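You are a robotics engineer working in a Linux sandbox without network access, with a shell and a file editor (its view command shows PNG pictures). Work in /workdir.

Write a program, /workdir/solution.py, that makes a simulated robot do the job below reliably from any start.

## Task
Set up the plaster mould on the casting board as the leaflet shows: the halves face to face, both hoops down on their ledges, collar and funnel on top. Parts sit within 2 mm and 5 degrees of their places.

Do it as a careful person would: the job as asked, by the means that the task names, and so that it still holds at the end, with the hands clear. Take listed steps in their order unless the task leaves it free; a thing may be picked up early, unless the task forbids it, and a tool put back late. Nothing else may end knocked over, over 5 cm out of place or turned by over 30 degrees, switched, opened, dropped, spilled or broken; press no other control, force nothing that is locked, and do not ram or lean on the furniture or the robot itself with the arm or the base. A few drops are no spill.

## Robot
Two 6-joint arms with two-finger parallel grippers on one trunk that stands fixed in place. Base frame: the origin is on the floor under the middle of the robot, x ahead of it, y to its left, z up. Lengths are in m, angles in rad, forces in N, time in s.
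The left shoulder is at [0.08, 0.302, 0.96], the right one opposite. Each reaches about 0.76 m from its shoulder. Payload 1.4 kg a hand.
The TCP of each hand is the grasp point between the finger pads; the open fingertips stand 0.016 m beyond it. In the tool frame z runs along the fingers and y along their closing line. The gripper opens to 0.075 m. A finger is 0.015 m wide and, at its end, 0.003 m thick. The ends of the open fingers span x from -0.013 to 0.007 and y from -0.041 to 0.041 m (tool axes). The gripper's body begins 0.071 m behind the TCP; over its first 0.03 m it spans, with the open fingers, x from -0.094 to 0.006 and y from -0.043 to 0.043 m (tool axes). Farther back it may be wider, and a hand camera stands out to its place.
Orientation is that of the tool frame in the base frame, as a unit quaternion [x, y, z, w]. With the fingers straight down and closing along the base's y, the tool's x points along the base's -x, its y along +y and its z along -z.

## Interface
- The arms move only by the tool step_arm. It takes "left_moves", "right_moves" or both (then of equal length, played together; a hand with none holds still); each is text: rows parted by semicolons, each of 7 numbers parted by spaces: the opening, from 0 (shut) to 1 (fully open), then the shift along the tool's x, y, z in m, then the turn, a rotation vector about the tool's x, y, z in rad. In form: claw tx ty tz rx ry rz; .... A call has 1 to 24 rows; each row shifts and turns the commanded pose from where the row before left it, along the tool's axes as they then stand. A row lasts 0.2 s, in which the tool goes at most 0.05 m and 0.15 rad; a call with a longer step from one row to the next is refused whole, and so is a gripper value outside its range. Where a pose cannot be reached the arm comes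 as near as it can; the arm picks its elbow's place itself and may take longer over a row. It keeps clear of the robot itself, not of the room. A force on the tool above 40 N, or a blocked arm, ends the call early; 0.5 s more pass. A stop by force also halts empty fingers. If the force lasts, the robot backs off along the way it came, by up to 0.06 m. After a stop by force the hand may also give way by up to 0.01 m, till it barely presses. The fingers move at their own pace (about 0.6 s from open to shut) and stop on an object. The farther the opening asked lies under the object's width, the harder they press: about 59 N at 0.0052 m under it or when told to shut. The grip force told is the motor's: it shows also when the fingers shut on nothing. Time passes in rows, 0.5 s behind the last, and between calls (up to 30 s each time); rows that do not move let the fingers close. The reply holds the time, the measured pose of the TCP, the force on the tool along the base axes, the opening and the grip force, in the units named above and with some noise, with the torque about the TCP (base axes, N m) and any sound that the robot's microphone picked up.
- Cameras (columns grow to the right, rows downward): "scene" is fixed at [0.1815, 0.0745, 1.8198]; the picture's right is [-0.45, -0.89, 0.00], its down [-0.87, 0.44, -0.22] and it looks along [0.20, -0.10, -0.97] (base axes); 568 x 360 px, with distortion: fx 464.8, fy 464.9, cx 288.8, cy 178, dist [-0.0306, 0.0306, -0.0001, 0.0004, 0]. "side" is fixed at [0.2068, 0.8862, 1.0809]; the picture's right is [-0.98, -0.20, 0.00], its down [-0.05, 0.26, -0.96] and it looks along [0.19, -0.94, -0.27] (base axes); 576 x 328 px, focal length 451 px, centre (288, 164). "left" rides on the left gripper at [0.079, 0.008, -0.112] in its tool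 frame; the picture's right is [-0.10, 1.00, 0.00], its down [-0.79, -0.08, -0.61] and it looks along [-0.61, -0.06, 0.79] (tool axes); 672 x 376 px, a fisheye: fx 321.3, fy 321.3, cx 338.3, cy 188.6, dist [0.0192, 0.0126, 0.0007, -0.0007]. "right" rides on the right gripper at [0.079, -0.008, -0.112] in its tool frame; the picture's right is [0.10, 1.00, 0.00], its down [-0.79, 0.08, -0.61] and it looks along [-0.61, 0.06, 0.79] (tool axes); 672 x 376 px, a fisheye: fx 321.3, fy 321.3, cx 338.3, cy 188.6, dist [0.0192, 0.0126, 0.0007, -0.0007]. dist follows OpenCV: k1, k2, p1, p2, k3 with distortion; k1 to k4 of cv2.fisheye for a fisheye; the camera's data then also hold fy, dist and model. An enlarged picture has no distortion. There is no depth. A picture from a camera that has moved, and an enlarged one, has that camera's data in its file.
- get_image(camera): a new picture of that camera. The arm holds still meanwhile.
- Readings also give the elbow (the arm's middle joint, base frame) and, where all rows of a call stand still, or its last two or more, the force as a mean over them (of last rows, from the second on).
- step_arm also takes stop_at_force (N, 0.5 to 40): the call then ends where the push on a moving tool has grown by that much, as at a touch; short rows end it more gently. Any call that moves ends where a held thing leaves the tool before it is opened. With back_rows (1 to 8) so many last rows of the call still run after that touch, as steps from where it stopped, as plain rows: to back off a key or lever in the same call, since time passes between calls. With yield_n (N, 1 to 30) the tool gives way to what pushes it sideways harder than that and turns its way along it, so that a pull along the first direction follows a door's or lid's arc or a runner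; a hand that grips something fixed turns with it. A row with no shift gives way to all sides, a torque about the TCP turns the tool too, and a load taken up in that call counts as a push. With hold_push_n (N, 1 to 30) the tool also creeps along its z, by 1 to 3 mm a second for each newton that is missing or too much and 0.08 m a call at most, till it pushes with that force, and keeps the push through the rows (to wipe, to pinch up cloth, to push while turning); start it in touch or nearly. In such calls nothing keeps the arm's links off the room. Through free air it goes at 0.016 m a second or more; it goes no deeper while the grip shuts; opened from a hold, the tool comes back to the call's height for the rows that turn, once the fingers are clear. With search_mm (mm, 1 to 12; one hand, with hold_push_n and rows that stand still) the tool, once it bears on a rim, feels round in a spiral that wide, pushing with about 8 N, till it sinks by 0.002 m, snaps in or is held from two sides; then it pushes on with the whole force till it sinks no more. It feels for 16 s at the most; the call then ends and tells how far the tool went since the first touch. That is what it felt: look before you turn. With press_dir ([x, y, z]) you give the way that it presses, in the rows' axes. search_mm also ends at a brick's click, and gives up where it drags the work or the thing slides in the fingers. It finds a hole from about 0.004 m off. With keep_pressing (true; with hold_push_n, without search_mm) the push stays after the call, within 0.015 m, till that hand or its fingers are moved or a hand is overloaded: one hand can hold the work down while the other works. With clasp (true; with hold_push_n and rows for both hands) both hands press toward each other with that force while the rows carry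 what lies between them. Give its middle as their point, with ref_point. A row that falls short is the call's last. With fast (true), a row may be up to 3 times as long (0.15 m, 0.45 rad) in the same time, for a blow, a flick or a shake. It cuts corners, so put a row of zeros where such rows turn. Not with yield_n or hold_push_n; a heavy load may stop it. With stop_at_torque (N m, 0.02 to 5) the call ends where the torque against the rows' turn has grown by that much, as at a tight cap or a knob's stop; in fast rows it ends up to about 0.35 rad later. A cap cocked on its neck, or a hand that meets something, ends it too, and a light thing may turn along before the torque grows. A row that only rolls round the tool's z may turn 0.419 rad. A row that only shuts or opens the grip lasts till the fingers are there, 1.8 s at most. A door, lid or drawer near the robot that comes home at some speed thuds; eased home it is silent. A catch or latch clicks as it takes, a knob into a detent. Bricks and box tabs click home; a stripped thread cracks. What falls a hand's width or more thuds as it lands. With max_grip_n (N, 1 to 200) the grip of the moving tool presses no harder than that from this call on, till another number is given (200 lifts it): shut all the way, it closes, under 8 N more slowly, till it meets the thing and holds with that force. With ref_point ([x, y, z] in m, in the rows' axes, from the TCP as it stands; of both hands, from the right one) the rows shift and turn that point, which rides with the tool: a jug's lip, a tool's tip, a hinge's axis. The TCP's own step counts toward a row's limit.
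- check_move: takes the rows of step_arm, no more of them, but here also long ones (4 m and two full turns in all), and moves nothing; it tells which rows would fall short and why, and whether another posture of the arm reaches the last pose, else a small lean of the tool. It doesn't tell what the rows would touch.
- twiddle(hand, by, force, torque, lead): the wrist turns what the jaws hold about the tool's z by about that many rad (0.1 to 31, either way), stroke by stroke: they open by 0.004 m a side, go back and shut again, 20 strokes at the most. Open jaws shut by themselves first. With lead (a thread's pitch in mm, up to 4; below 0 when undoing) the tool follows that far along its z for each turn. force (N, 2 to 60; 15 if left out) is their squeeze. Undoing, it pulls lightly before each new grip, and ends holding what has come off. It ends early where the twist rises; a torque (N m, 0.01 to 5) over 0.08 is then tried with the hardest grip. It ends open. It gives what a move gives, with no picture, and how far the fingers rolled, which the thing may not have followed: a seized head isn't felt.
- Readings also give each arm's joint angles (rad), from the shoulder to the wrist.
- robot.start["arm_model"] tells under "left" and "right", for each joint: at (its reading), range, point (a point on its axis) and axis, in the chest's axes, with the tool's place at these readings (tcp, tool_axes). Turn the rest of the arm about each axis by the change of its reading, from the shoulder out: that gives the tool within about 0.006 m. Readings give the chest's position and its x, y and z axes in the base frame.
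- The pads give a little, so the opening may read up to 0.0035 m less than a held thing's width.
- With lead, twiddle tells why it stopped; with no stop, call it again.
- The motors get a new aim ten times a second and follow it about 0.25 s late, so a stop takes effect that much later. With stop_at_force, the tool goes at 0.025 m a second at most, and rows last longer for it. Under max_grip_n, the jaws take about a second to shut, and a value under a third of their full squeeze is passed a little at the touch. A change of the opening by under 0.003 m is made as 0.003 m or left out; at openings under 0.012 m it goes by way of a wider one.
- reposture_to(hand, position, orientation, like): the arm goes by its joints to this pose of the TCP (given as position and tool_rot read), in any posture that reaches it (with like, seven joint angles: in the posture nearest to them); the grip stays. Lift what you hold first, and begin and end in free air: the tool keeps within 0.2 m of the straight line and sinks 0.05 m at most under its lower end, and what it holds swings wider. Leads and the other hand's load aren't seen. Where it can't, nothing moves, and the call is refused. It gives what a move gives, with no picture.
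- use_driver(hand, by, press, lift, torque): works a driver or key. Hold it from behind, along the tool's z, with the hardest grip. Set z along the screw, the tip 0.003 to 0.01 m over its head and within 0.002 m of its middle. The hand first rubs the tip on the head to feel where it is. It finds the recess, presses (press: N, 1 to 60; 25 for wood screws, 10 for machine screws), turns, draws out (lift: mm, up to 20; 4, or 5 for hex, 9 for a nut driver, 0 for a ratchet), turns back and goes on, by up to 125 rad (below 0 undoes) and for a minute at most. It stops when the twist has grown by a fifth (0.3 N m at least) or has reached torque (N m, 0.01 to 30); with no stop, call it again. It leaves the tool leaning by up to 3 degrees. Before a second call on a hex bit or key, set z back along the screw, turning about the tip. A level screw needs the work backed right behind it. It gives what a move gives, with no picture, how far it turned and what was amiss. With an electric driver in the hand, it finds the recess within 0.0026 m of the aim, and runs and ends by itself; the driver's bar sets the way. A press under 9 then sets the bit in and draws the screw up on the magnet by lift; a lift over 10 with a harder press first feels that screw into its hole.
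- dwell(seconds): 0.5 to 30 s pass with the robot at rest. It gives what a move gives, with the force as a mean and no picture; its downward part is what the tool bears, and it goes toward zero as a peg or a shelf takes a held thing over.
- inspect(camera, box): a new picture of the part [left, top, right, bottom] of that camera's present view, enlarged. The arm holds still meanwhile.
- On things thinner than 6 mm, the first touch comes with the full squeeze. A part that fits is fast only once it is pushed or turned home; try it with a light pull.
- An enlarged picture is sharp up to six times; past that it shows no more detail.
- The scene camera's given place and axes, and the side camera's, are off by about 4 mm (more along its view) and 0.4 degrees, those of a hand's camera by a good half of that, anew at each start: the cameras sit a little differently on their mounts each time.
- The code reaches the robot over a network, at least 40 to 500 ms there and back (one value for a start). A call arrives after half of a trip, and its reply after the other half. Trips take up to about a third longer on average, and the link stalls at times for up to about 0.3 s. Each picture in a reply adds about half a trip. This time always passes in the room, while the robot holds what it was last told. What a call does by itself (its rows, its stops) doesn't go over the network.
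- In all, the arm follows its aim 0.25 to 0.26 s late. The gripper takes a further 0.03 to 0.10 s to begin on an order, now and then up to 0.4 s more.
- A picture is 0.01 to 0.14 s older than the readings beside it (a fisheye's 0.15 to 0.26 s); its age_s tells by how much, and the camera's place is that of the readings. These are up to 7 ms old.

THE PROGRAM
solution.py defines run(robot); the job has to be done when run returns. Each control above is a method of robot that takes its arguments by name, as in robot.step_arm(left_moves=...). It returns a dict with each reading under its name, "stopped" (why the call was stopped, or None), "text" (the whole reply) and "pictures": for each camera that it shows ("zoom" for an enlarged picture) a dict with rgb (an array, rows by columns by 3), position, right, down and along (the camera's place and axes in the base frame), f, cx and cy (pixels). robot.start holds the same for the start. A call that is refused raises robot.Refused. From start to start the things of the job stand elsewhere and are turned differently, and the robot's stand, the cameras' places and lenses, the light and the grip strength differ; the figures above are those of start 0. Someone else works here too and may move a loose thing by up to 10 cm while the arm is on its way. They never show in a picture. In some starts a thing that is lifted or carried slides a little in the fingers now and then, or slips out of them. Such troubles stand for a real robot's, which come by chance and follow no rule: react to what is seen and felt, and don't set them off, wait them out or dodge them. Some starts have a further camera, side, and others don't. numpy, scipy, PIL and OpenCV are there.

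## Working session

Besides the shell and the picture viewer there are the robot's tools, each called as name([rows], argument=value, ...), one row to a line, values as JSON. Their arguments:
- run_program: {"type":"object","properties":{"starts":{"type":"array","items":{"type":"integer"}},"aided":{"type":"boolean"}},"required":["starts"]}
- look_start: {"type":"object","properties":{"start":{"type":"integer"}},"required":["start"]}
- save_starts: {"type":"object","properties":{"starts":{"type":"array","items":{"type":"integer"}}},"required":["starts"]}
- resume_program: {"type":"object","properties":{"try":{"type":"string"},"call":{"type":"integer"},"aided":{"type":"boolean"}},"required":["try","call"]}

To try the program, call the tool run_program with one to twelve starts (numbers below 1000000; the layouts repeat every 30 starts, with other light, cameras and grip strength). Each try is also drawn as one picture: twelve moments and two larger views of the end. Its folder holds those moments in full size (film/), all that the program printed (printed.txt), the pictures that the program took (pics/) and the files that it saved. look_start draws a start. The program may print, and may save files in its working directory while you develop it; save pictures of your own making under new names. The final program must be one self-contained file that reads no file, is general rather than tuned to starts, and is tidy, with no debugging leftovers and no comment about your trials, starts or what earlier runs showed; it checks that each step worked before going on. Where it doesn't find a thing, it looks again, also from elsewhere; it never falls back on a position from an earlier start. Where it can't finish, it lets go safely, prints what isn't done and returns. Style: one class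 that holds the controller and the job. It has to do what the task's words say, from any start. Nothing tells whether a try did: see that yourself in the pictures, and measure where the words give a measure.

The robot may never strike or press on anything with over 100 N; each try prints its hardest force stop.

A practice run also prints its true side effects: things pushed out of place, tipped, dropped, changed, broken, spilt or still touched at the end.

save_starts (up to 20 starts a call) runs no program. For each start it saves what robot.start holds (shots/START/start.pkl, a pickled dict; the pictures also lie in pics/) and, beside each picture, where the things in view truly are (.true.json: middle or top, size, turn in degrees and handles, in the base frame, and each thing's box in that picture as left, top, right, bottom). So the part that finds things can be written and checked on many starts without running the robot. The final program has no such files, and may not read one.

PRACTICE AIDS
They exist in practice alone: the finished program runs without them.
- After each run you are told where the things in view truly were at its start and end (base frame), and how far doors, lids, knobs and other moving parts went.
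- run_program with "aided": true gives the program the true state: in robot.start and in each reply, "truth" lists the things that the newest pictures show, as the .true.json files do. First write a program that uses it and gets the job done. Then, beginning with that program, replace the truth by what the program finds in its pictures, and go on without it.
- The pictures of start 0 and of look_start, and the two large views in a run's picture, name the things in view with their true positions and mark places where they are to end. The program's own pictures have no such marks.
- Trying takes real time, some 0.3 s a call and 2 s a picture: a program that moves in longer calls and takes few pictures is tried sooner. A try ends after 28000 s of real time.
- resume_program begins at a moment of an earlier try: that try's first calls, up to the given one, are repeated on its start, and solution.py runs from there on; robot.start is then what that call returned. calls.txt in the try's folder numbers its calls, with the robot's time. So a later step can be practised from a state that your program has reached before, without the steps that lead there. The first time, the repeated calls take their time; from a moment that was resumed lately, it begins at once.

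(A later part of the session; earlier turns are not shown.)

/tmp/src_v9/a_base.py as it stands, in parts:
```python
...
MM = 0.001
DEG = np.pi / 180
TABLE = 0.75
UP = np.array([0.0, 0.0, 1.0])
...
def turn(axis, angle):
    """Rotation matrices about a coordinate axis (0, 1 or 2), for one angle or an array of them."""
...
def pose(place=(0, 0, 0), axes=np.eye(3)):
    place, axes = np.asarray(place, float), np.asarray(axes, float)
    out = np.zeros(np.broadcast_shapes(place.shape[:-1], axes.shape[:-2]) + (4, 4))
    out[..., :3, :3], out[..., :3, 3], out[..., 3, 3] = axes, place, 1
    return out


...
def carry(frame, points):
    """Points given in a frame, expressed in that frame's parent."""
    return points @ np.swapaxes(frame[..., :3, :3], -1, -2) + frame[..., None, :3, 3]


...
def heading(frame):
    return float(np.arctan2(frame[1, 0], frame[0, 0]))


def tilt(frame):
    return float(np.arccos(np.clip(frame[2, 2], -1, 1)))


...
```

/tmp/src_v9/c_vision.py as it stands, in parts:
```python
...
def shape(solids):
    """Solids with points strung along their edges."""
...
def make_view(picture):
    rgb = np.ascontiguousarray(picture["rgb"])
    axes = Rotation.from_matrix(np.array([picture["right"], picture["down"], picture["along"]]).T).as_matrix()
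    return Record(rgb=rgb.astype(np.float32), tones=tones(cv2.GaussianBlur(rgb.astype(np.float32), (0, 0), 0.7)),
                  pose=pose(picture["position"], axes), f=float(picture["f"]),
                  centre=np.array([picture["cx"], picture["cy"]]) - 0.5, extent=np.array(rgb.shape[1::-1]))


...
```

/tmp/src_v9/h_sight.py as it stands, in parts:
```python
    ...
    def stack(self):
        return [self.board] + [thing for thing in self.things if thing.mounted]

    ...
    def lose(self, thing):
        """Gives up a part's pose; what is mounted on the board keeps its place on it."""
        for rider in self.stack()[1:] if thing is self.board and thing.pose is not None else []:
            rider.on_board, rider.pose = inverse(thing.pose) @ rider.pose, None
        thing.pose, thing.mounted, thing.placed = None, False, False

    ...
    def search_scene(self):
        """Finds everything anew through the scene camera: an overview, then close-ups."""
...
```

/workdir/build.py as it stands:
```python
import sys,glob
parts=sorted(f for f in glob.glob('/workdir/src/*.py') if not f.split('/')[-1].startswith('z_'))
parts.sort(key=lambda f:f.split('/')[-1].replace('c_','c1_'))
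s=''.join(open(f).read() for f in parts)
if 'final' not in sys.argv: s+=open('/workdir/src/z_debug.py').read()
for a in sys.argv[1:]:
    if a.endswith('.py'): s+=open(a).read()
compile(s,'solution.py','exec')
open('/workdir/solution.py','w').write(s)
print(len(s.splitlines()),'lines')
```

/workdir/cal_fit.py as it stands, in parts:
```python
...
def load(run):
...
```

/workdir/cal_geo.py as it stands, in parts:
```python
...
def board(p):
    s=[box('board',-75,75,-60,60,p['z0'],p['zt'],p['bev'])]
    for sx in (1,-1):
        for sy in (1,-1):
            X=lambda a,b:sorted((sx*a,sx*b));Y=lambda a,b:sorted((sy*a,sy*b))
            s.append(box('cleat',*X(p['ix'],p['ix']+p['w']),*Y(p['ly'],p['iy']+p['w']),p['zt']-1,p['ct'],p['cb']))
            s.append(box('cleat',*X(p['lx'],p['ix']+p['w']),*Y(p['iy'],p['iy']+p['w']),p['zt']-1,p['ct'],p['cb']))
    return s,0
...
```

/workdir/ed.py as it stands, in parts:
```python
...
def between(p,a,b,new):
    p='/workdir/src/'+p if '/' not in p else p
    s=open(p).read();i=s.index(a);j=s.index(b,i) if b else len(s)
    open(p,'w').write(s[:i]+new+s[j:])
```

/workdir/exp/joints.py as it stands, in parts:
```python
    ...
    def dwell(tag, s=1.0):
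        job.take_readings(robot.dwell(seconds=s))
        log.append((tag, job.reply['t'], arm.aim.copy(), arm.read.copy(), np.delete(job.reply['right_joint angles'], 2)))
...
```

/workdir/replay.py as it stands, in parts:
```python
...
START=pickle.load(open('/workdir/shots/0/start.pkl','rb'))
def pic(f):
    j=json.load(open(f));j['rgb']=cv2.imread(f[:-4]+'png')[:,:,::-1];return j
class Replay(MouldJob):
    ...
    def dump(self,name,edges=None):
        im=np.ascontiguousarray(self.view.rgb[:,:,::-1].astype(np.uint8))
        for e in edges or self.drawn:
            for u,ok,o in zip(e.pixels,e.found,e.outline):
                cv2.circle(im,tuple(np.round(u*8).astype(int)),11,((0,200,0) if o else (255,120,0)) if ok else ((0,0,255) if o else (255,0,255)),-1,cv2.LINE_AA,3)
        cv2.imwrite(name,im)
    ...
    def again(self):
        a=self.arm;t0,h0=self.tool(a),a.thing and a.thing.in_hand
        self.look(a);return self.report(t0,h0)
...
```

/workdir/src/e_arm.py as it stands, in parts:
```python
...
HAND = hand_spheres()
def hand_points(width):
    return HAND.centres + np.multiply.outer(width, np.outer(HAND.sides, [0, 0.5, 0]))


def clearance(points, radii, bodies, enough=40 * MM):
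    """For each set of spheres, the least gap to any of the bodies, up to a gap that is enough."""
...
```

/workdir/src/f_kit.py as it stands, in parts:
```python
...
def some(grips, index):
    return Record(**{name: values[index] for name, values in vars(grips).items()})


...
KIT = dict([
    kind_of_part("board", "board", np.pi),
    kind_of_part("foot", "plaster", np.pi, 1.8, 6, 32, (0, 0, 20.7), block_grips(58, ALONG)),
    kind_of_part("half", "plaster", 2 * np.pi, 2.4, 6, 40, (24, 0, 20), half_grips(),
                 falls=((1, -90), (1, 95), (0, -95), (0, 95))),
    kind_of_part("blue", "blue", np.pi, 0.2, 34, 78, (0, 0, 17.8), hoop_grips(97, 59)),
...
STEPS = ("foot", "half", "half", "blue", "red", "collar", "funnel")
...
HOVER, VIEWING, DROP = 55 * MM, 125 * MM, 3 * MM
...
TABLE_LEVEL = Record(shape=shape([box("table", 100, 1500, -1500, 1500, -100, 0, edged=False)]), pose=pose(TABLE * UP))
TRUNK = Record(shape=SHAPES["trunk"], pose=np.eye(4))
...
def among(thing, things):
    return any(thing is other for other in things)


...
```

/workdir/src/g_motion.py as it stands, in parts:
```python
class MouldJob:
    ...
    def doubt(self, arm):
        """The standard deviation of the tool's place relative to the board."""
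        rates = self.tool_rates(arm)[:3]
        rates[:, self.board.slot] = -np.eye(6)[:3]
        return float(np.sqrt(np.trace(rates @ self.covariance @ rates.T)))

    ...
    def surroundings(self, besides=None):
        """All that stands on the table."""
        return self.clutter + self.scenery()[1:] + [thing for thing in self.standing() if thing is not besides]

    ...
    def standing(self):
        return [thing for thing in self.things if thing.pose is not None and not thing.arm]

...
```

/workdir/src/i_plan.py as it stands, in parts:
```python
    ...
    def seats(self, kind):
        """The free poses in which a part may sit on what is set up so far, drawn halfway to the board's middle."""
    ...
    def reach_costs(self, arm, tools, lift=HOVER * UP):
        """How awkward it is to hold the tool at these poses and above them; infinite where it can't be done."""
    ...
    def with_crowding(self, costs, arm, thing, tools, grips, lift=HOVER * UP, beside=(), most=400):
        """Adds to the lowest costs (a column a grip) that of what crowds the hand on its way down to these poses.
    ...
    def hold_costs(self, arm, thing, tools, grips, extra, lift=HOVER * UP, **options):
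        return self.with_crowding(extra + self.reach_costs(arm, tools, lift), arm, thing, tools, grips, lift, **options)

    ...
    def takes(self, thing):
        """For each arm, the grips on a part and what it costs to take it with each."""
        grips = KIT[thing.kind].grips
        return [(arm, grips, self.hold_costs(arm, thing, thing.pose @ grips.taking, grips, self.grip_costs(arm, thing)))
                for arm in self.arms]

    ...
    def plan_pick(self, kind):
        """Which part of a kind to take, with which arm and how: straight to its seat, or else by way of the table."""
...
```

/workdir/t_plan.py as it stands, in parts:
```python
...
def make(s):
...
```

View /workdir/tmp.png

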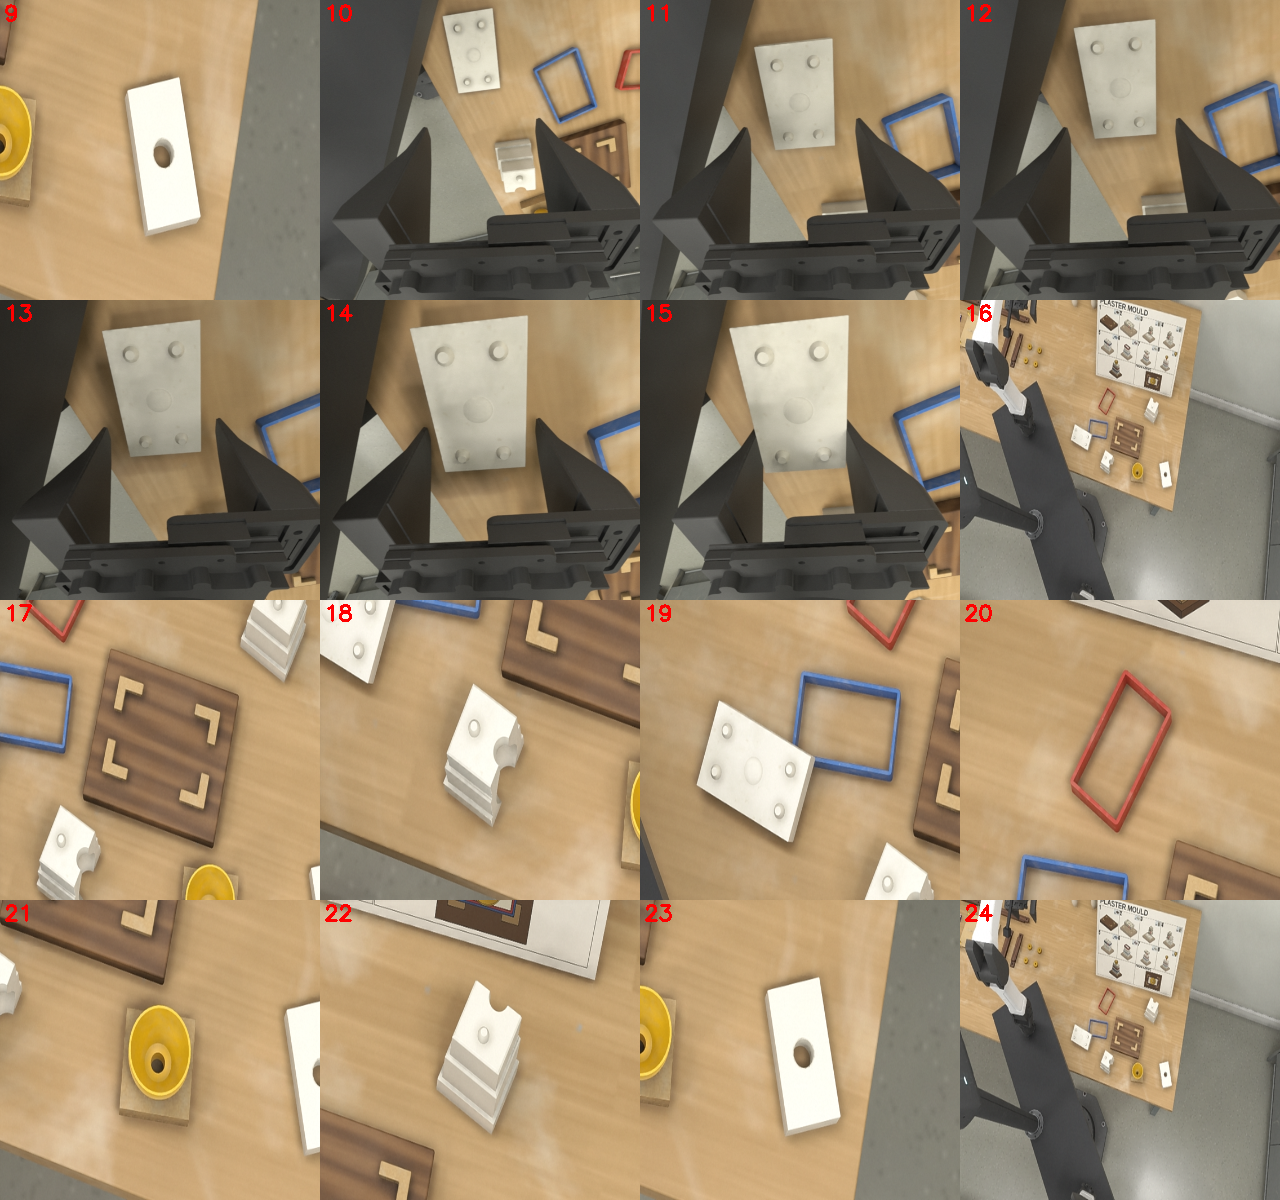

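```bash
cd /workdir; cat > t_tmp.py <<'E'
from replay import *
import itertools
Z=sorted(glob.glob('runs/049_start151/pics/*_zoom.json'),key=lambda f:int(f.split('/')[-1].split('_')[0]))
j=Replay('049_start151',15);j.again();a=j.arm;t=a.thing;t.arm=a.thing=None;j.fallen={'foot'}
P=iter(Z[15:23]);j.picture=lambda c,r: make_view(pic(next(P)))
j.lose(t);j.robot.start=dict(START,pictures={'scene':pic('runs/049_start151/pics/000_scene.json')});j.search_scene()
pickle.dump((j.things,j.arms,j.covariance,j.table,j.easel,j.clutter),open('/tmp/s151.pkl','wb'))
print(t.pose.round(3),j.doubt(a));g=KIT['foot'].grips
for arm in j.arms:
    tools=t.pose@g.taking;r=j.reach_costs(arm,tools);ok=np.isfinite(r);print(arm.hand,len(r),ok.sum())
    if ok.any():
        pts=carry(tools[ok],hand_points(g.opening[ok]))
        tb=clearance(pts,HAND.radii,[TABLE_LEVEL])/MM;ot=clearance(pts,HAND.radii,j.surroundings(t))/MM;tr=clearance(pts,HAND.radii,[TRUNK])/MM
        m=np.minimum(np.minimum(tb+1.5,ot),tr)
        for i in np.argsort(-m)[:8]: print('  ',g.holding[ok][i,:3,3]/MM,round(g.twist[ok][i]/DEG),r[ok][i].round(1),'table',tb[i].round(1),'others',ot[i].round(1),'trunk',tr[i].round(1))
print([(np.isfinite(c).sum(),c.min()) for _,_,c in j.takes(t)])
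E
python3 t_tmp.py; sed -n 1,47p src/d_shapes.py
```

```text
[[-0.61 -0.77 -0.18  0.28]
 [ 0.8  -0.59 -0.12  0.18]
 [-0.01 -0.22  0.98  0.75]
 [ 0.    0.    0.    1.  ]] 0.004837994055656398
left 7796 3045
   [36.16  0.   26.96] 22 0.4 table 9.1 others 29.8 trunk 13.8
   [-0.84  0.   26.96] 17 0.3 table 9.0 others 15.1 trunk 17.5
   [19.16  0.   26.96] 17 0.4 table 8.8 others 26.4 trunk 15.7
   [ 0.  0. 27.] 11 0.3 table 8.8 others 13.8 trunk 16.0
   [20.  0. 27.] 11 0.4 table 8.6 others 20.5 trunk 23.5
   [36.16  0.   26.96] 17 0.4 table 8.6 others 31.6 trunk 15.6
   [20.  0. 27.] 17 0.4 table 8.6 others 16.8 trunk 34.0
   [-0.84  0.   26.96] 11 0.4 table 8.5 others 13.6 trunk 25.4
right 7796 4009
   [36.16  0.   26.96] 22 5.7 table 9.1 others 29.8 trunk 13.8
   [-0.84  0.   26.96] 17 0.7 table 9.0 others 15.1 trunk 17.5
   [19.16  0.   26.96] 17 0.9 table 8.8 others 26.4 trunk 15.7
   [ 0.  0. 27.] 11 0.8 table 8.8 others 13.8 trunk 16.0
   [36.16  0.   26.96] 17 1.2 table 8.6 others 31.6 trunk 15.6
   [-0.84  0.   26.96] 11 0.7 table 8.5 others 13.6 trunk 25.4
   [35.34  0.   26.83] 22 1.8 table 8.4 others 33.1 trunk 22.0
   [19.16  0.   26.96] 11 0.9 table 8.4 others 24.6 trunk 17.8
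[(np.int64(0), np.float64(inf)), (np.int64(0), np.float64(inf))]


# ---------------------------------------------------------------- the kit (mm; origins at the middle of the underside)

def board_shape():
    solids = [box("board", -75, 75, -60, 60, 2.8, 20, 0.9)]
    for sx in (1, -1):
        for sy in (1, -1):
            for (x0, x1), (y0, y1) in (((49.3, 58), (12.5, 39)), ((30.5, 58), (30.3, 39))):
                solids.append(box("cleat", *sorted((sx * x0, sx * x1)), *sorted((sy * y0, sy * y1)), 19, 26, 0.35))
    return shape(solids)


def key(x, y, z):
    return solid("plaster", circle(x, y, 5, z), circle(x, y, 4.6, z + 2), circle(x, y, 2.6, z + 6))


def half_shape():
    """The parting face looks along -x; the other three sides step in at two ledges."""
    def level(inset, z):
        return ring(-24, 24 - inset, inset - 29, 29 - inset, z)
    form = shape([solid("plaster", level(0, 0.4), level(0, 17.7)),
                  solid("plaster", level(3.1, 17.7), level(3.1, 50.4), level(4.7, 52)),
                  solid("plaster", level(6.1, 52), level(6.1, 78.4), level(7.7, 80)), key(4, 0, 80)])
    whole = (form.points[:, 0] > -23.9 * MM) | (np.abs(form.points[:, 1]) > 13 * MM)
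    form.points, form.tangents = form.points[whole], form.tangents[whole]
    return form


def hoop_shape(paint, x, y, wall=2.85, top=13.8):
    form = shape([box(paint, -x, x, y - wall, y, 0.1, top), box(paint, -x, x, -y, wall - y, 0.1, top),
                  box(paint, x - wall, x, -y, y, 0.1, top), box(paint, -x, wall - x, -y, y, 0.1, top)])
    sharp = (np.abs(form.points[:, 0]) < (x - 1.5) * MM) | (np.abs(form.points[:, 1]) < (y - 1.5) * MM)
    form.points, form.tangents = form.points[sharp], form.tangents[sharp]
    return form


def funnel_shape(sides=24):
    """Stem, cone and a wall of staves round a core that stands for the shaded inside."""
    def level(radius, z):
        return circle(0, 0, radius, z, sides)
    wall = np.array([[level(25.9, 42), level(24.5, 42)], [level(26, 47.3), level(24.6, 48.4)]])
    return shape([solid("yellow", level(12.5, 13.6), level(25.8, 35.7), level(25.9, 42)),
                  solid("yellow", level(6.8, 0), level(7.8, 1.7), level(7.8, 13.6)),
                  solid("hollow", level(24.5, 42), level(24.5, 46), edged=False)]
                 + [solid("yellow", *wall[:, [0, 0, 1, 1], [i - 1, i, i, i - 1]]) for i in range(sides)])
```

```bash
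cd /workdir; python3 - <<'E'
from ed import *
between('i_plan.py',"    def with_crowding(","    def hold_costs(",'''    def with_crowding(self, costs, arm, thing, tools, grips, lift=HOVER * UP, beside=(), most=None):
        """Adds to the lowest costs (a column a grip) that of what crowds the hand on its way down to these poses.

        It goes on to dearer ones until a fair choice is clear. A hand that holds the part may let it drop a little.
        """
        out, bodies, holding = np.full(costs.shape, np.inf), self.surroundings(thing) + [TRUNK], bool(arm.thing)
        near = [body for body in bodies if among(body, self.stack() + [self.holder])] + list(beside) + [TABLE_LEVEL]
        order = np.argsort(costs, axis=None)[:np.isfinite(costs).sum()][:most]
        while len(order) and np.isfinite(out).sum() < 30:
            chosen, order = np.unravel_index(order[:400], costs.shape), order[400:]
            batch, lifts = some(grips, chosen[-1]), np.broadcast_to(lift, (*costs.shape, 3))[chosen]
            sweep = pose(np.linspace(holding * DROP * UP, lifts, 4, axis=1)) @ tools[chosen][:, None]
            opened, shut = (carry(sweep, hand_points(width)[:, None]) for width in (batch.opening, batch.width))
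            tight = np.minimum(*(clearance(points, HAND.radii, near, 5 * MM).min(1) for points in (opened, shut)))
            loose = clearance(opened, HAND.radii, [body for body in bodies if not among(body, near)], 25 * MM).min(1)
            crowding = (8 * MM / np.maximum(loose, 2 * MM)) ** 2 + (1.5 * MM / np.maximum(tight, MM)) ** 2
            clear = np.minimum(tight - 1.5 * MM, loose - 3 * MM) > -1.5 * MM * holding
            out[chosen] = np.where(clear, costs[chosen] + crowding, np.inf)
        return out

''')
E
python3 build.py final; cat > t_tmp.py <<'E'
from replay import *
j=Replay('049_start151',15);j.things,j.arms,j.covariance,j.table,j.easel,j.clutter=pickle.load(open('/tmp/s151.pkl','rb'));j.board,j.holder=j.things[:2];j.fallen={'foot'}
t=time.time();p=j.plan_pick('foot');print(p.arm.hand,p.cost,p.grip.holding[:3,3]/MM,p.grip.twist/DEG,p.spot[:2,3],time.time()-t)
E
python3 t_tmp.py
cat > t_mc.py <<'E'
import sys,time,copy as cp
from t_plan import *
rng=np.random.default_rng(int(sys.argv[1]))
def upto(job,n):
    for kind in STEPS[:n]:
        th=[t for t in job.things if t.kind==kind and not t.placed];th=th[rng.integers(len(th))]
        s=job.seats(kind);th.pose=s[rng.integers(len(s))];th.placed=th.mounted=True
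def sample(s):
    job=make(s);n=rng.integers(7);upto(job,n);kind=STEPS[n]
    th=[t for t in job.things if t.kind==kind and not t.placed];th=th[rng.integers(len(th))];p0=th.pose.copy()
    rests=KIT[kind].rests
    for _ in range(500):
        rest=rests[1] if kind=='funnel' else rests[rng.integers(1,5)] if kind=='half' and rng.random()<.3 else rests[0]
        xy=p0[:2,3]+rng.random()**2*(job.board.pose[:2,3]-p0[:2,3])+rng.normal(0,.025,2)
        P=pose([*xy,TABLE],turn(2,heading(p0)+rng.normal(0,.5 if tilt(rest)==0 else 3)))@rest
        pts=carry(P,np.r_[th.shape.points,th.shape.middle[None]])
        if clearance(pts,0,job.surroundings(th))>0 and clearance(np.r_[xy,TABLE-MM][None],0,[job.table])<0 and all(clearance(carry(o.pose,o.shape.points),0,[Record(shape=th.shape,pose=P)])>0 for o in job.standing() if o is not th): break
    th.pose,th.rest=P,rest;job.fallen={kind};job.surveys=1
    for o in job.things:
        if o.kind==kind and o is not th and not o.placed: o.pose=None
    return job,th,n,float(clearance(pts,0,job.surroundings(th)))
if __name__=='__main__':
  for i in range(int(sys.argv[2])):
    s=int(rng.integers(30));job,th,n,c=sample(s);t0=time.time();P=th.pose
    tag=f'{i} L{s} step{n} {th.kind} tilt{tilt(P)/DEG:.0f} at {P[:2,3].round(2)} gap {c/MM:.0f}'
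    try:
        p=job.plan_pick(th.kind);r=f"ok {p.cost:.0f}{' relay' if p.spot is not None else ''}{' OTHER '+p.thing.kind if p.thing is not th else ''}"
    except RuntimeError:
        th.pose=P;tk=[int(np.isfinite(c).sum()) for _,_,c in job.takes(th)];r=f'FAIL takes {tk}'
        pickle.dump((s,job.things,job.table,job.easel),open(f'/tmp/mc_{sys.argv[1]}_{i}.pkl','wb'))
    print(tag,r,f'{time.time()-t0:.0f}s',flush=True)
E
export OMP_NUM_THREADS=1; (timeout 500 python3 t_mc.py 1 150 > /tmp/mc1.txt 2>&1 & timeout 500 python3 t_mc.py 2 150 > /tmp/mc2.txt 2>&1; wait); cat /tmp/mc[12].txt | wc -l; grep -c relay /tmp/mc[12].txt; grep -h "FAIL\|Error" /tmp/mc[12].txt; cat /tmp/mc[12].txt | awk '{print $NF+0}' | sort -n | tail -5 | tr '\n' ' '
```

```text
1948 lines
left 30.95221422604144 [ 1.66 -0.   26.83] 8.602325267042627 [0.28 0.1 ] 2.289846658706665
32
/tmp/mc1.txt:0
/tmp/mc2.txt:0
ValueError: zero-size array to reduction operation minimum which has no identity
ValueError: zero-size array to reduction operation minimum which has no identity
0 0 0 0 0 
```

```bash
cd /workdir; tail -12 /tmp/mc1.txt; tail -8 /tmp/mc2.txt
```

```text
  File "/workdir/t_mc.py", line 17, in sample
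    if clearance(pts,0,job.surroundings(th))>0 and clearance(np.r_[xy,TABLE-MM][None],0,[job.table])<0 and all(clearance(carry(o.pose,o.shape.points),0,[Record(shape=th.shape,pose=P)])>0 for o in job.standing() if o is not th): break
                                                                                                           ~~~^^^^^^^^^^^^^^^^^^^^^^^^^^^^^^^^^^^^^^^^^^^^^^^^^^^^^^^^^^^^^^^^^^^^^^^^^^^^^^^^^^^^^^^^^^^^^^^^^^^^^^^^^^^^^^^^^^^^
  File "/workdir/t_mc.py", line 17, in <genexpr>
    if clearance(pts,0,job.surroundings(th))>0 and clearance(np.r_[xy,TABLE-MM][None],0,[job.table])<0 and all(clearance(carry(o.pose,o.shape.points),0,[Record(shape=th.shape,pose=P)])>0 for o in job.standing() if o is not th): break
                                                                                                               ~~~~~~~~~^^^^^^^^^^^^^^^^^^^^^^^^^^^^^^^^^^^^^^^^^^^^^^^^^^^^^^^^^^^^^^^^
  File "/workdir/solution.py", line 773, in clearance
    return gaps.reshape(points.shape[:-1]).min(-1)
           ~~~~~~~~~~~~~~~~~~~~~~~~~~~~~~~~~~~^^^^
    return umr_minimum(a, axis, None, out, keepdims, initial, where)
ValueError: zero-size array to reduction operation minimum which has no identity
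    if clearance(pts,0,job.surroundings(th))>0 and clearance(np.r_[xy,TABLE-MM][None],0,[job.table])<0 and all(clearance(carry(o.pose,o.shape.points),0,[Record(shape=th.shape,pose=P)])>0 for o in job.standing() if o is not th): break
                                                                                                               ~~~~~~~~~^^^^^^^^^^^^^^^^^^^^^^^^^^^^^^^^^^^^^^^^^^^^^^^^^^^^^^^^^^^^^^^^
  File "/workdir/solution.py", line 773, in clearance
    return gaps.reshape(points.shape[:-1]).min(-1)
           ~~~~~~~~~~~~~~~~~~~~~~~~~~~~~~~~~~~^^^^
    return umr_minimum(a, axis, None, out, keepdims, initial, where)
ValueError: zero-size array to reduction operation minimum which has no identity
```

```bash
cd /workdir; sed -i 's/carry(o.pose,o.shape.points)/carry(o.pose,np.r_[o.shape.points,o.shape.corners])/' t_mc.py; export OMP_NUM_THREADS=1; (timeout 540 python3 t_mc.py 1 200 > /tmp/mc1.txt 2>&1 & timeout 540 python3 t_mc.py 2 200 > /tmp/mc2.txt 2>&1; wait); cat /tmp/mc[12].txt | wc -l; grep -c relay /tmp/mc[12].txt; grep -H "FAIL\|Error" /tmp/mc[12].txt | cut -c8-; cat /tmp/mc[12].txt | awk '{print $NF+0}' | sort -n | tail -5 | tr '\n' ' '
```

```text
400
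/tmp/mc1.txt:33
/tmp/mc2.txt:40
1.txt:76 L1 step2 half tilt0 at [0.6  0.04] gap 4 FAIL takes [0, 0] 0s
1.txt:103 L15 step5 collar tilt0 at [ 0.46 -0.17] gap 2 FAIL takes [0, 0] 3s
1.txt:106 L4 step2 half tilt95 at [ 0.4  -0.15] gap 40 FAIL takes [0, 7] 0s
1.txt:161 L29 step6 funnel tilt62 at [ 0.43 -0.03] gap 4 FAIL takes [0, 0] 1s
2.txt:10 L25 step2 half tilt95 at [ 0.48 -0.17] gap 40 FAIL takes [0, 7] 1s
2.txt:134 L6 step6 funnel tilt62 at [ 0.42 -0.03] gap 2 FAIL takes [0, 0] 1s
3 3 3 4 5 
```

```bash
cd /workdir; python3 build.py
```

```text
2114 lines
```

run_program(starts=[151])

```text
start 151: the program ran to its end; ended at 678 s after 455 calls; force stops 0; side effects: none; picture: runs/050_start151/film.png
truly, at the start (base frame, m): casting board middle [0.475, 0.056, 0.763], turned -44.0 degrees; plaster mould foot middle [0.217, 0.155, 0.763], turned 121.0 degrees; plaster mould half middle [0.34, 0.026, 0.793], turned 122.0 degrees; plaster mould half middle [0.631, 0.071, 0.793], turned -151.0 degrees; blue mould hoop middle [0.354, 0.161, 0.757], turned -37.0 degrees; red mould hoop middle [0.45, 0.232, 0.757], turned 27.0 degrees; plaster mould collar middle [0.576, -0.155, 0.76], turned 70.0 degrees; yellow funnel middle [0.456, -0.08, 0.781], turned -37.0 degrees; funnel holder middle [0.456, -0.08, 0.76], turned -37.0 degrees; plaster mould leaflet middle [0.668, 0.285, 0.883], turned -42.0 degrees
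truly, at the end (base frame, m): casting board middle [0.475, 0.056, 0.763], turned -44.0 degrees; plaster mould foot middle [0.475, 0.056, 0.783], turned 135.0 degrees; plaster mould half middle [0.458, 0.073, 0.833], turned 135.0 degrees; plaster mould half middle [0.492, 0.039, 0.833], turned -45.0 degrees; blue mould hoop middle [0.475, 0.056, 0.815], turned -45.0 degrees; red mould hoop middle [0.474, 0.056, 0.849], turned -45.0 degrees; plaster mould collar middle [0.474, 0.056, 0.88], turned 135.0 degrees; yellow funnel middle [0.474, 0.056, 0.9], turned -16.0 degrees; brass thumb nut middle [0.179, 0.556, 0.757], turned 135.0 degrees; brass thumb nut middle [0.221, 0.599, 0.757], turned 135.0 degrees; short frame rail middle [0.111, 0.667, 0.757], turned -135.0 degrees; short frame rail middle [0.066, 0.712, 0.757], turned 45.0 degrees; unfired bud vase middle [0.488, 0.686, 0.788], turned -45.0 degrees; long frame rail middle [0.151, 0.815, 0.757], turned 135.0 degrees
Trouble: the half isn't where it was.
Trouble: the blue caught on its way down.
The mould is set up.
```

```bash
cd /workdir; grep "PLAN\|TROUBLE\|SEATED\|SET DOWN\|adopt foot\|picked" runs/050_start151/log.txt | cut -c1-170 | head -24
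```

```text
[  10.2] PLAN foot left cost 14.0 lean -6 width 58 grip [-10.84   0.    21.96] spot (array([0.35, 0.3 ]), 90) 2.5s
[  44.6] PLAN foot left cost 14.8 lean -6 width 58 grip [-20.84   0.    21.96] spot (array([0.25, 0.15]), 120) 2.5s
[  66.1]  picked width 57.7 force 31.4 in-hand off [-0.11 -0.15 -0.09 -0.14 -0.01 -0.34]
[  66.1]  SET DOWN foot [0.375, 0.3] 120
[  85.4] PLAN foot left cost 0.9 lean 12 width 58 grip [ 1.66 -0.   21.83] spot None 0.3s
[ 105.5]  picked width 57.7 force 31.2 in-hand off [-0.09 -0.06 -0.79  0.01 -0.11  0.12]
[ 144.2]  SEATED foot
[ 144.2] PLAN half left cost 3.7 lean 18 width 46 grip [-0.53 -0.   73.61] spot None 0.8s
[ 151.7] TROUBLE the half isn't where it was 
[ 164.1] PLAN half left cost 5.5 lean 12 width 46 grip [ 8.66 -0.   73.83] spot None 0.8s
[ 202.1]  picked width 45.8 force 30.9 in-hand off [ 0.21 -0.11 -0.78  0.01  0.22 -0.02]
[ 240.2]  SEATED half
[ 240.2] PLAN half right cost 20.3 lean 54 width 46 grip [ 8.47 -0.   70.7 ] spot (array([0.33, 0.05]), -75) 0.7s
[ 261.2] PLAN half right cost 19.2 lean 48 width 46 grip [12.95 -0.   71.35] spot (array([0.33, 0.05]), -75) 0.7s
[ 283.5]  picked width 45.8 force 31.7 in-hand off [ 3.93  0.1   0.13 -0.05  0.77  0.03]
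[ 283.5]  SET DOWN half [0.375, 0.0] -60
[ 307.2] PLAN half left cost 3.2 lean 24 width 46 grip [-6.25  0.   73.31] spot None 0.1s
[ 340.7]  picked width 45.8 force 31.5 in-hand off [ 0.13  0.2   0.26 -0.01 -0.4   0.2 ]
[ 369.4]  SEATED half
[ 369.4] PLAN blue left cost 1.2 lean 12 width 59 grip [ 1.66 -0.   20.83] spot None 0.5s
[ 391.8]  picked width 58.1 force 30.8 in-hand off [-1.17 -0.11  0.3   0.19 -0.35  0.06]
[ 416.1] TROUBLE the blue caught on its way down 
[ 453.8]  SEATED blue
[ 453.8] PLAN red left cost 1.1 lean 18 width 53 grip [-2.47  0.   20.61] spot None 0.3s
```

```bash
cd /workdir; cat > exp/resume.py <<'E'


_Base = [c for c in globals().values() if isinstance(c, type) and issubclass(c, MouldJob)][-1]


def run(robot):
    class Wrap:
        def __getattr__(self, name):
            return getattr(robot, name)
    w = Wrap()
    w.start = {**robot.start, **robot.get_image(camera="scene")}
    w.start = {**w.start, **{k: v for k, v in robot.dwell(seconds=0.5).items() if k != "pictures"}}
    job = _Base(w)
    job.fallen = set(FALLEN)
    job.run()
E
echo 'FALLEN = ["foot"]' > exp/fallen.py; tail -12 src/z_debug.py; python3 build.py exp/resume.py exp/fallen.py; grep -n "" runs/049_start151/calls.txt | sed -n '44,52p' | cut -c1-100
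```

```text
        return ok


def run(robot):
    job = Debug(robot)
    try:
        job.run()
    except Exception:
        print(traceback.format_exc())
    for arm in job.arms:
        job.say(arm.hand, "offsets", arm.model[OFFSETS] / DEG, "base", arm.model[BASE] / UN, "mount", arm.model[MOUNT] / UN, "drag", arm.drag)
    pickle.dump(job.lags, open("lags.pkl", "wb"))
2130 lines
44:44 93.8 s inspect
45:45 97.0 s inspect
46:46 98.1 s inspect
47:47 99.7 s inspect
48:48 101.9 s inspect
49:49 104.0 s inspect
50:50 104.7 s inspect
51:51 110.1 s inspect
52:52 115.5 s inspect
```

```bash
cd /workdir; sed -n '26,33p' runs/049_start151/calls.txt | cut -c1-90 | tr '\n' ';'
```

```text
26 54.5 s step_arm;27 55.7 s step_arm;28 57.0 s step_arm;29 58.2 s step_arm;30 59.3 s dwell;31 59.5 s inspect;32 62.3 s step_arm;33 64.6 s step_arm;
```

```bash
cd /workdir; sed -n '34,39p' runs/049_start151/calls.txt | cut -c1-90 | tr '\n' ';'
```

```text
34 65.7 s dwell;35 65.9 s inspect;36 70.2 s step_arm;37 72.0 s step_arm;38 74.7 s step_arm;39 78.0 s step_arm;
```

resume_program(try="049_start151", call=36)

```text
start 151: the program ran to its end; ended at 703 s after 427 calls; force stops 0; side effects: none; picture: runs/051_start151/film.png
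truly, at the start (base frame, m): casting board middle [0.475, 0.056, 0.763], turned -44.0 degrees; plaster mould foot middle [0.217, 0.155, 0.763], turned 121.0 degrees; plaster mould half middle [0.34, 0.026, 0.793], turned 122.0 degrees; plaster mould half middle [0.631, 0.071, 0.793], turned -151.0 degrees; blue mould hoop middle [0.354, 0.161, 0.757], turned -37.0 degrees; red mould hoop middle [0.45, 0.232, 0.757], turned 27.0 degrees; plaster mould collar middle [0.576, -0.155, 0.76], turned 70.0 degrees; yellow funnel middle [0.456, -0.08, 0.781], turned -37.0 degrees; funnel holder middle [0.456, -0.08, 0.76], turned -37.0 degrees; plaster mould leaflet middle [0.668, 0.285, 0.883], turned -42.0 degrees
truly, at the end (base frame, m): casting board middle [0.475, 0.056, 0.763], turned -44.0 degrees; plaster mould foot middle [0.474, 0.056, 0.783], turned 135.0 degrees; plaster mould half middle [0.457, 0.073, 0.833], turned 136.0 degrees; plaster mould half middle [0.492, 0.04, 0.833], turned -44.0 degrees; blue mould hoop middle [0.474, 0.057, 0.815], turned -45.0 degrees; red mould hoop middle [0.474, 0.057, 0.849], turned -45.0 degrees; plaster mould collar middle [0.475, 0.056, 0.88], turned 135.0 degrees; yellow funnel middle [0.474, 0.057, 0.9], turned -15.0 degrees; brass thumb nut middle [0.179, 0.556, 0.757], turned 135.0 degrees; brass thumb nut middle [0.221, 0.599, 0.757], turned 135.0 degrees; short frame rail middle [0.111, 0.667, 0.757], turned -135.0 degrees; short frame rail middle [0.066, 0.712, 0.757], turned 45.0 degrees; unfired bud vase middle [0.488, 0.686, 0.788], turned -45.0 degrees; long frame rail middle [0.151, 0.815, 0.757], turned 135.0 degrees
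Trouble: the left arm stopped short: stopped in row 8 (left hand): the held thing left the tool; the commanded pose is now the measured one.
The mould is set up.
```

```bash
cd /workdir; grep "PLAN\|TROUBLE\|SEATED\|SET DOWN\|adopt foot\|picked\|  board 0" runs/051_start151/log.txt | cut -c1-190 | head -16; python3 build.py
```

```text
[  80.5]     board 0.483 0.056 136; holder 0.463 -0.081 -3; foot 0.279 0.176 127; half 0.640 0.072 -150; half 0.348 0.026 123; blue 0.367 0.161 143; red 0.458 0.231 27; collar 0.585 -0.155 7
[  80.5] PLAN foot left cost 30.7 lean 2 width 58 grip [ 0.08 -0.69 23.97] spot (array([0.38, 0.33]), 105) 1.9s
[ 108.0] PLAN foot left cost 4.5 lean -0 width 58 grip [20.  0. 25.] spot None 0.2s
[ 125.7] TROUBLE the left arm stopped short: stopped in row 8 (left hand): the held thing left the tool; the commanded pose is now the measured one 
[ 136.8]   adopt foot [0.281, 0.175] 116 tilt 15 rest [0. 0. 1.]
[ 136.8]     board 0.483 0.056 136; holder 0.463 -0.081 -3; foot 0.281 0.175 116; half 0.640 0.072 -150; half 0.348 0.026 123; blue 0.367 0.160 143; red 0.458 0.231 27; collar 0.585 -0.155 7
[ 136.8] PLAN foot left cost 32.2 lean 8 width 58 grip [ 0.91 -0.59 26.93] spot (array([0.35, 0.3 ]), 75) 1.8s
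[ 174.8]  picked width 60.2 force 32.0 in-hand off [-1.4   1.2  -0.61 -4.   -0.09  7.52]
[ 174.8]  SET DOWN foot [0.375, 0.3] 0
[ 192.3] PLAN foot left cost 0.9 lean 12 width 58 grip [-1.66  0.   21.83] spot None 0.2s
[ 212.9]  picked width 57.7 force 30.8 in-hand off [-0.62  0.    1.28  0.01 -0.54  0.07]
[ 236.9]  SEATED foot
[ 236.9] PLAN half left cost 3.7 lean 18 width 46 grip [-0.53 -0.   73.61] spot None 0.6s
[ 259.9]  picked width 45.8 force 31.8 in-hand off [ 0.29 -0.06 -0.4   0.09  0.07  0.07]
[ 284.5]  SEATED half
[ 284.5] PLAN half right cost 20.3 lean 54 width 46 grip [ 8.47 -0.   70.7 ] spot (array([0.33, 0.05]), -90) 0.5s
2114 lines
```

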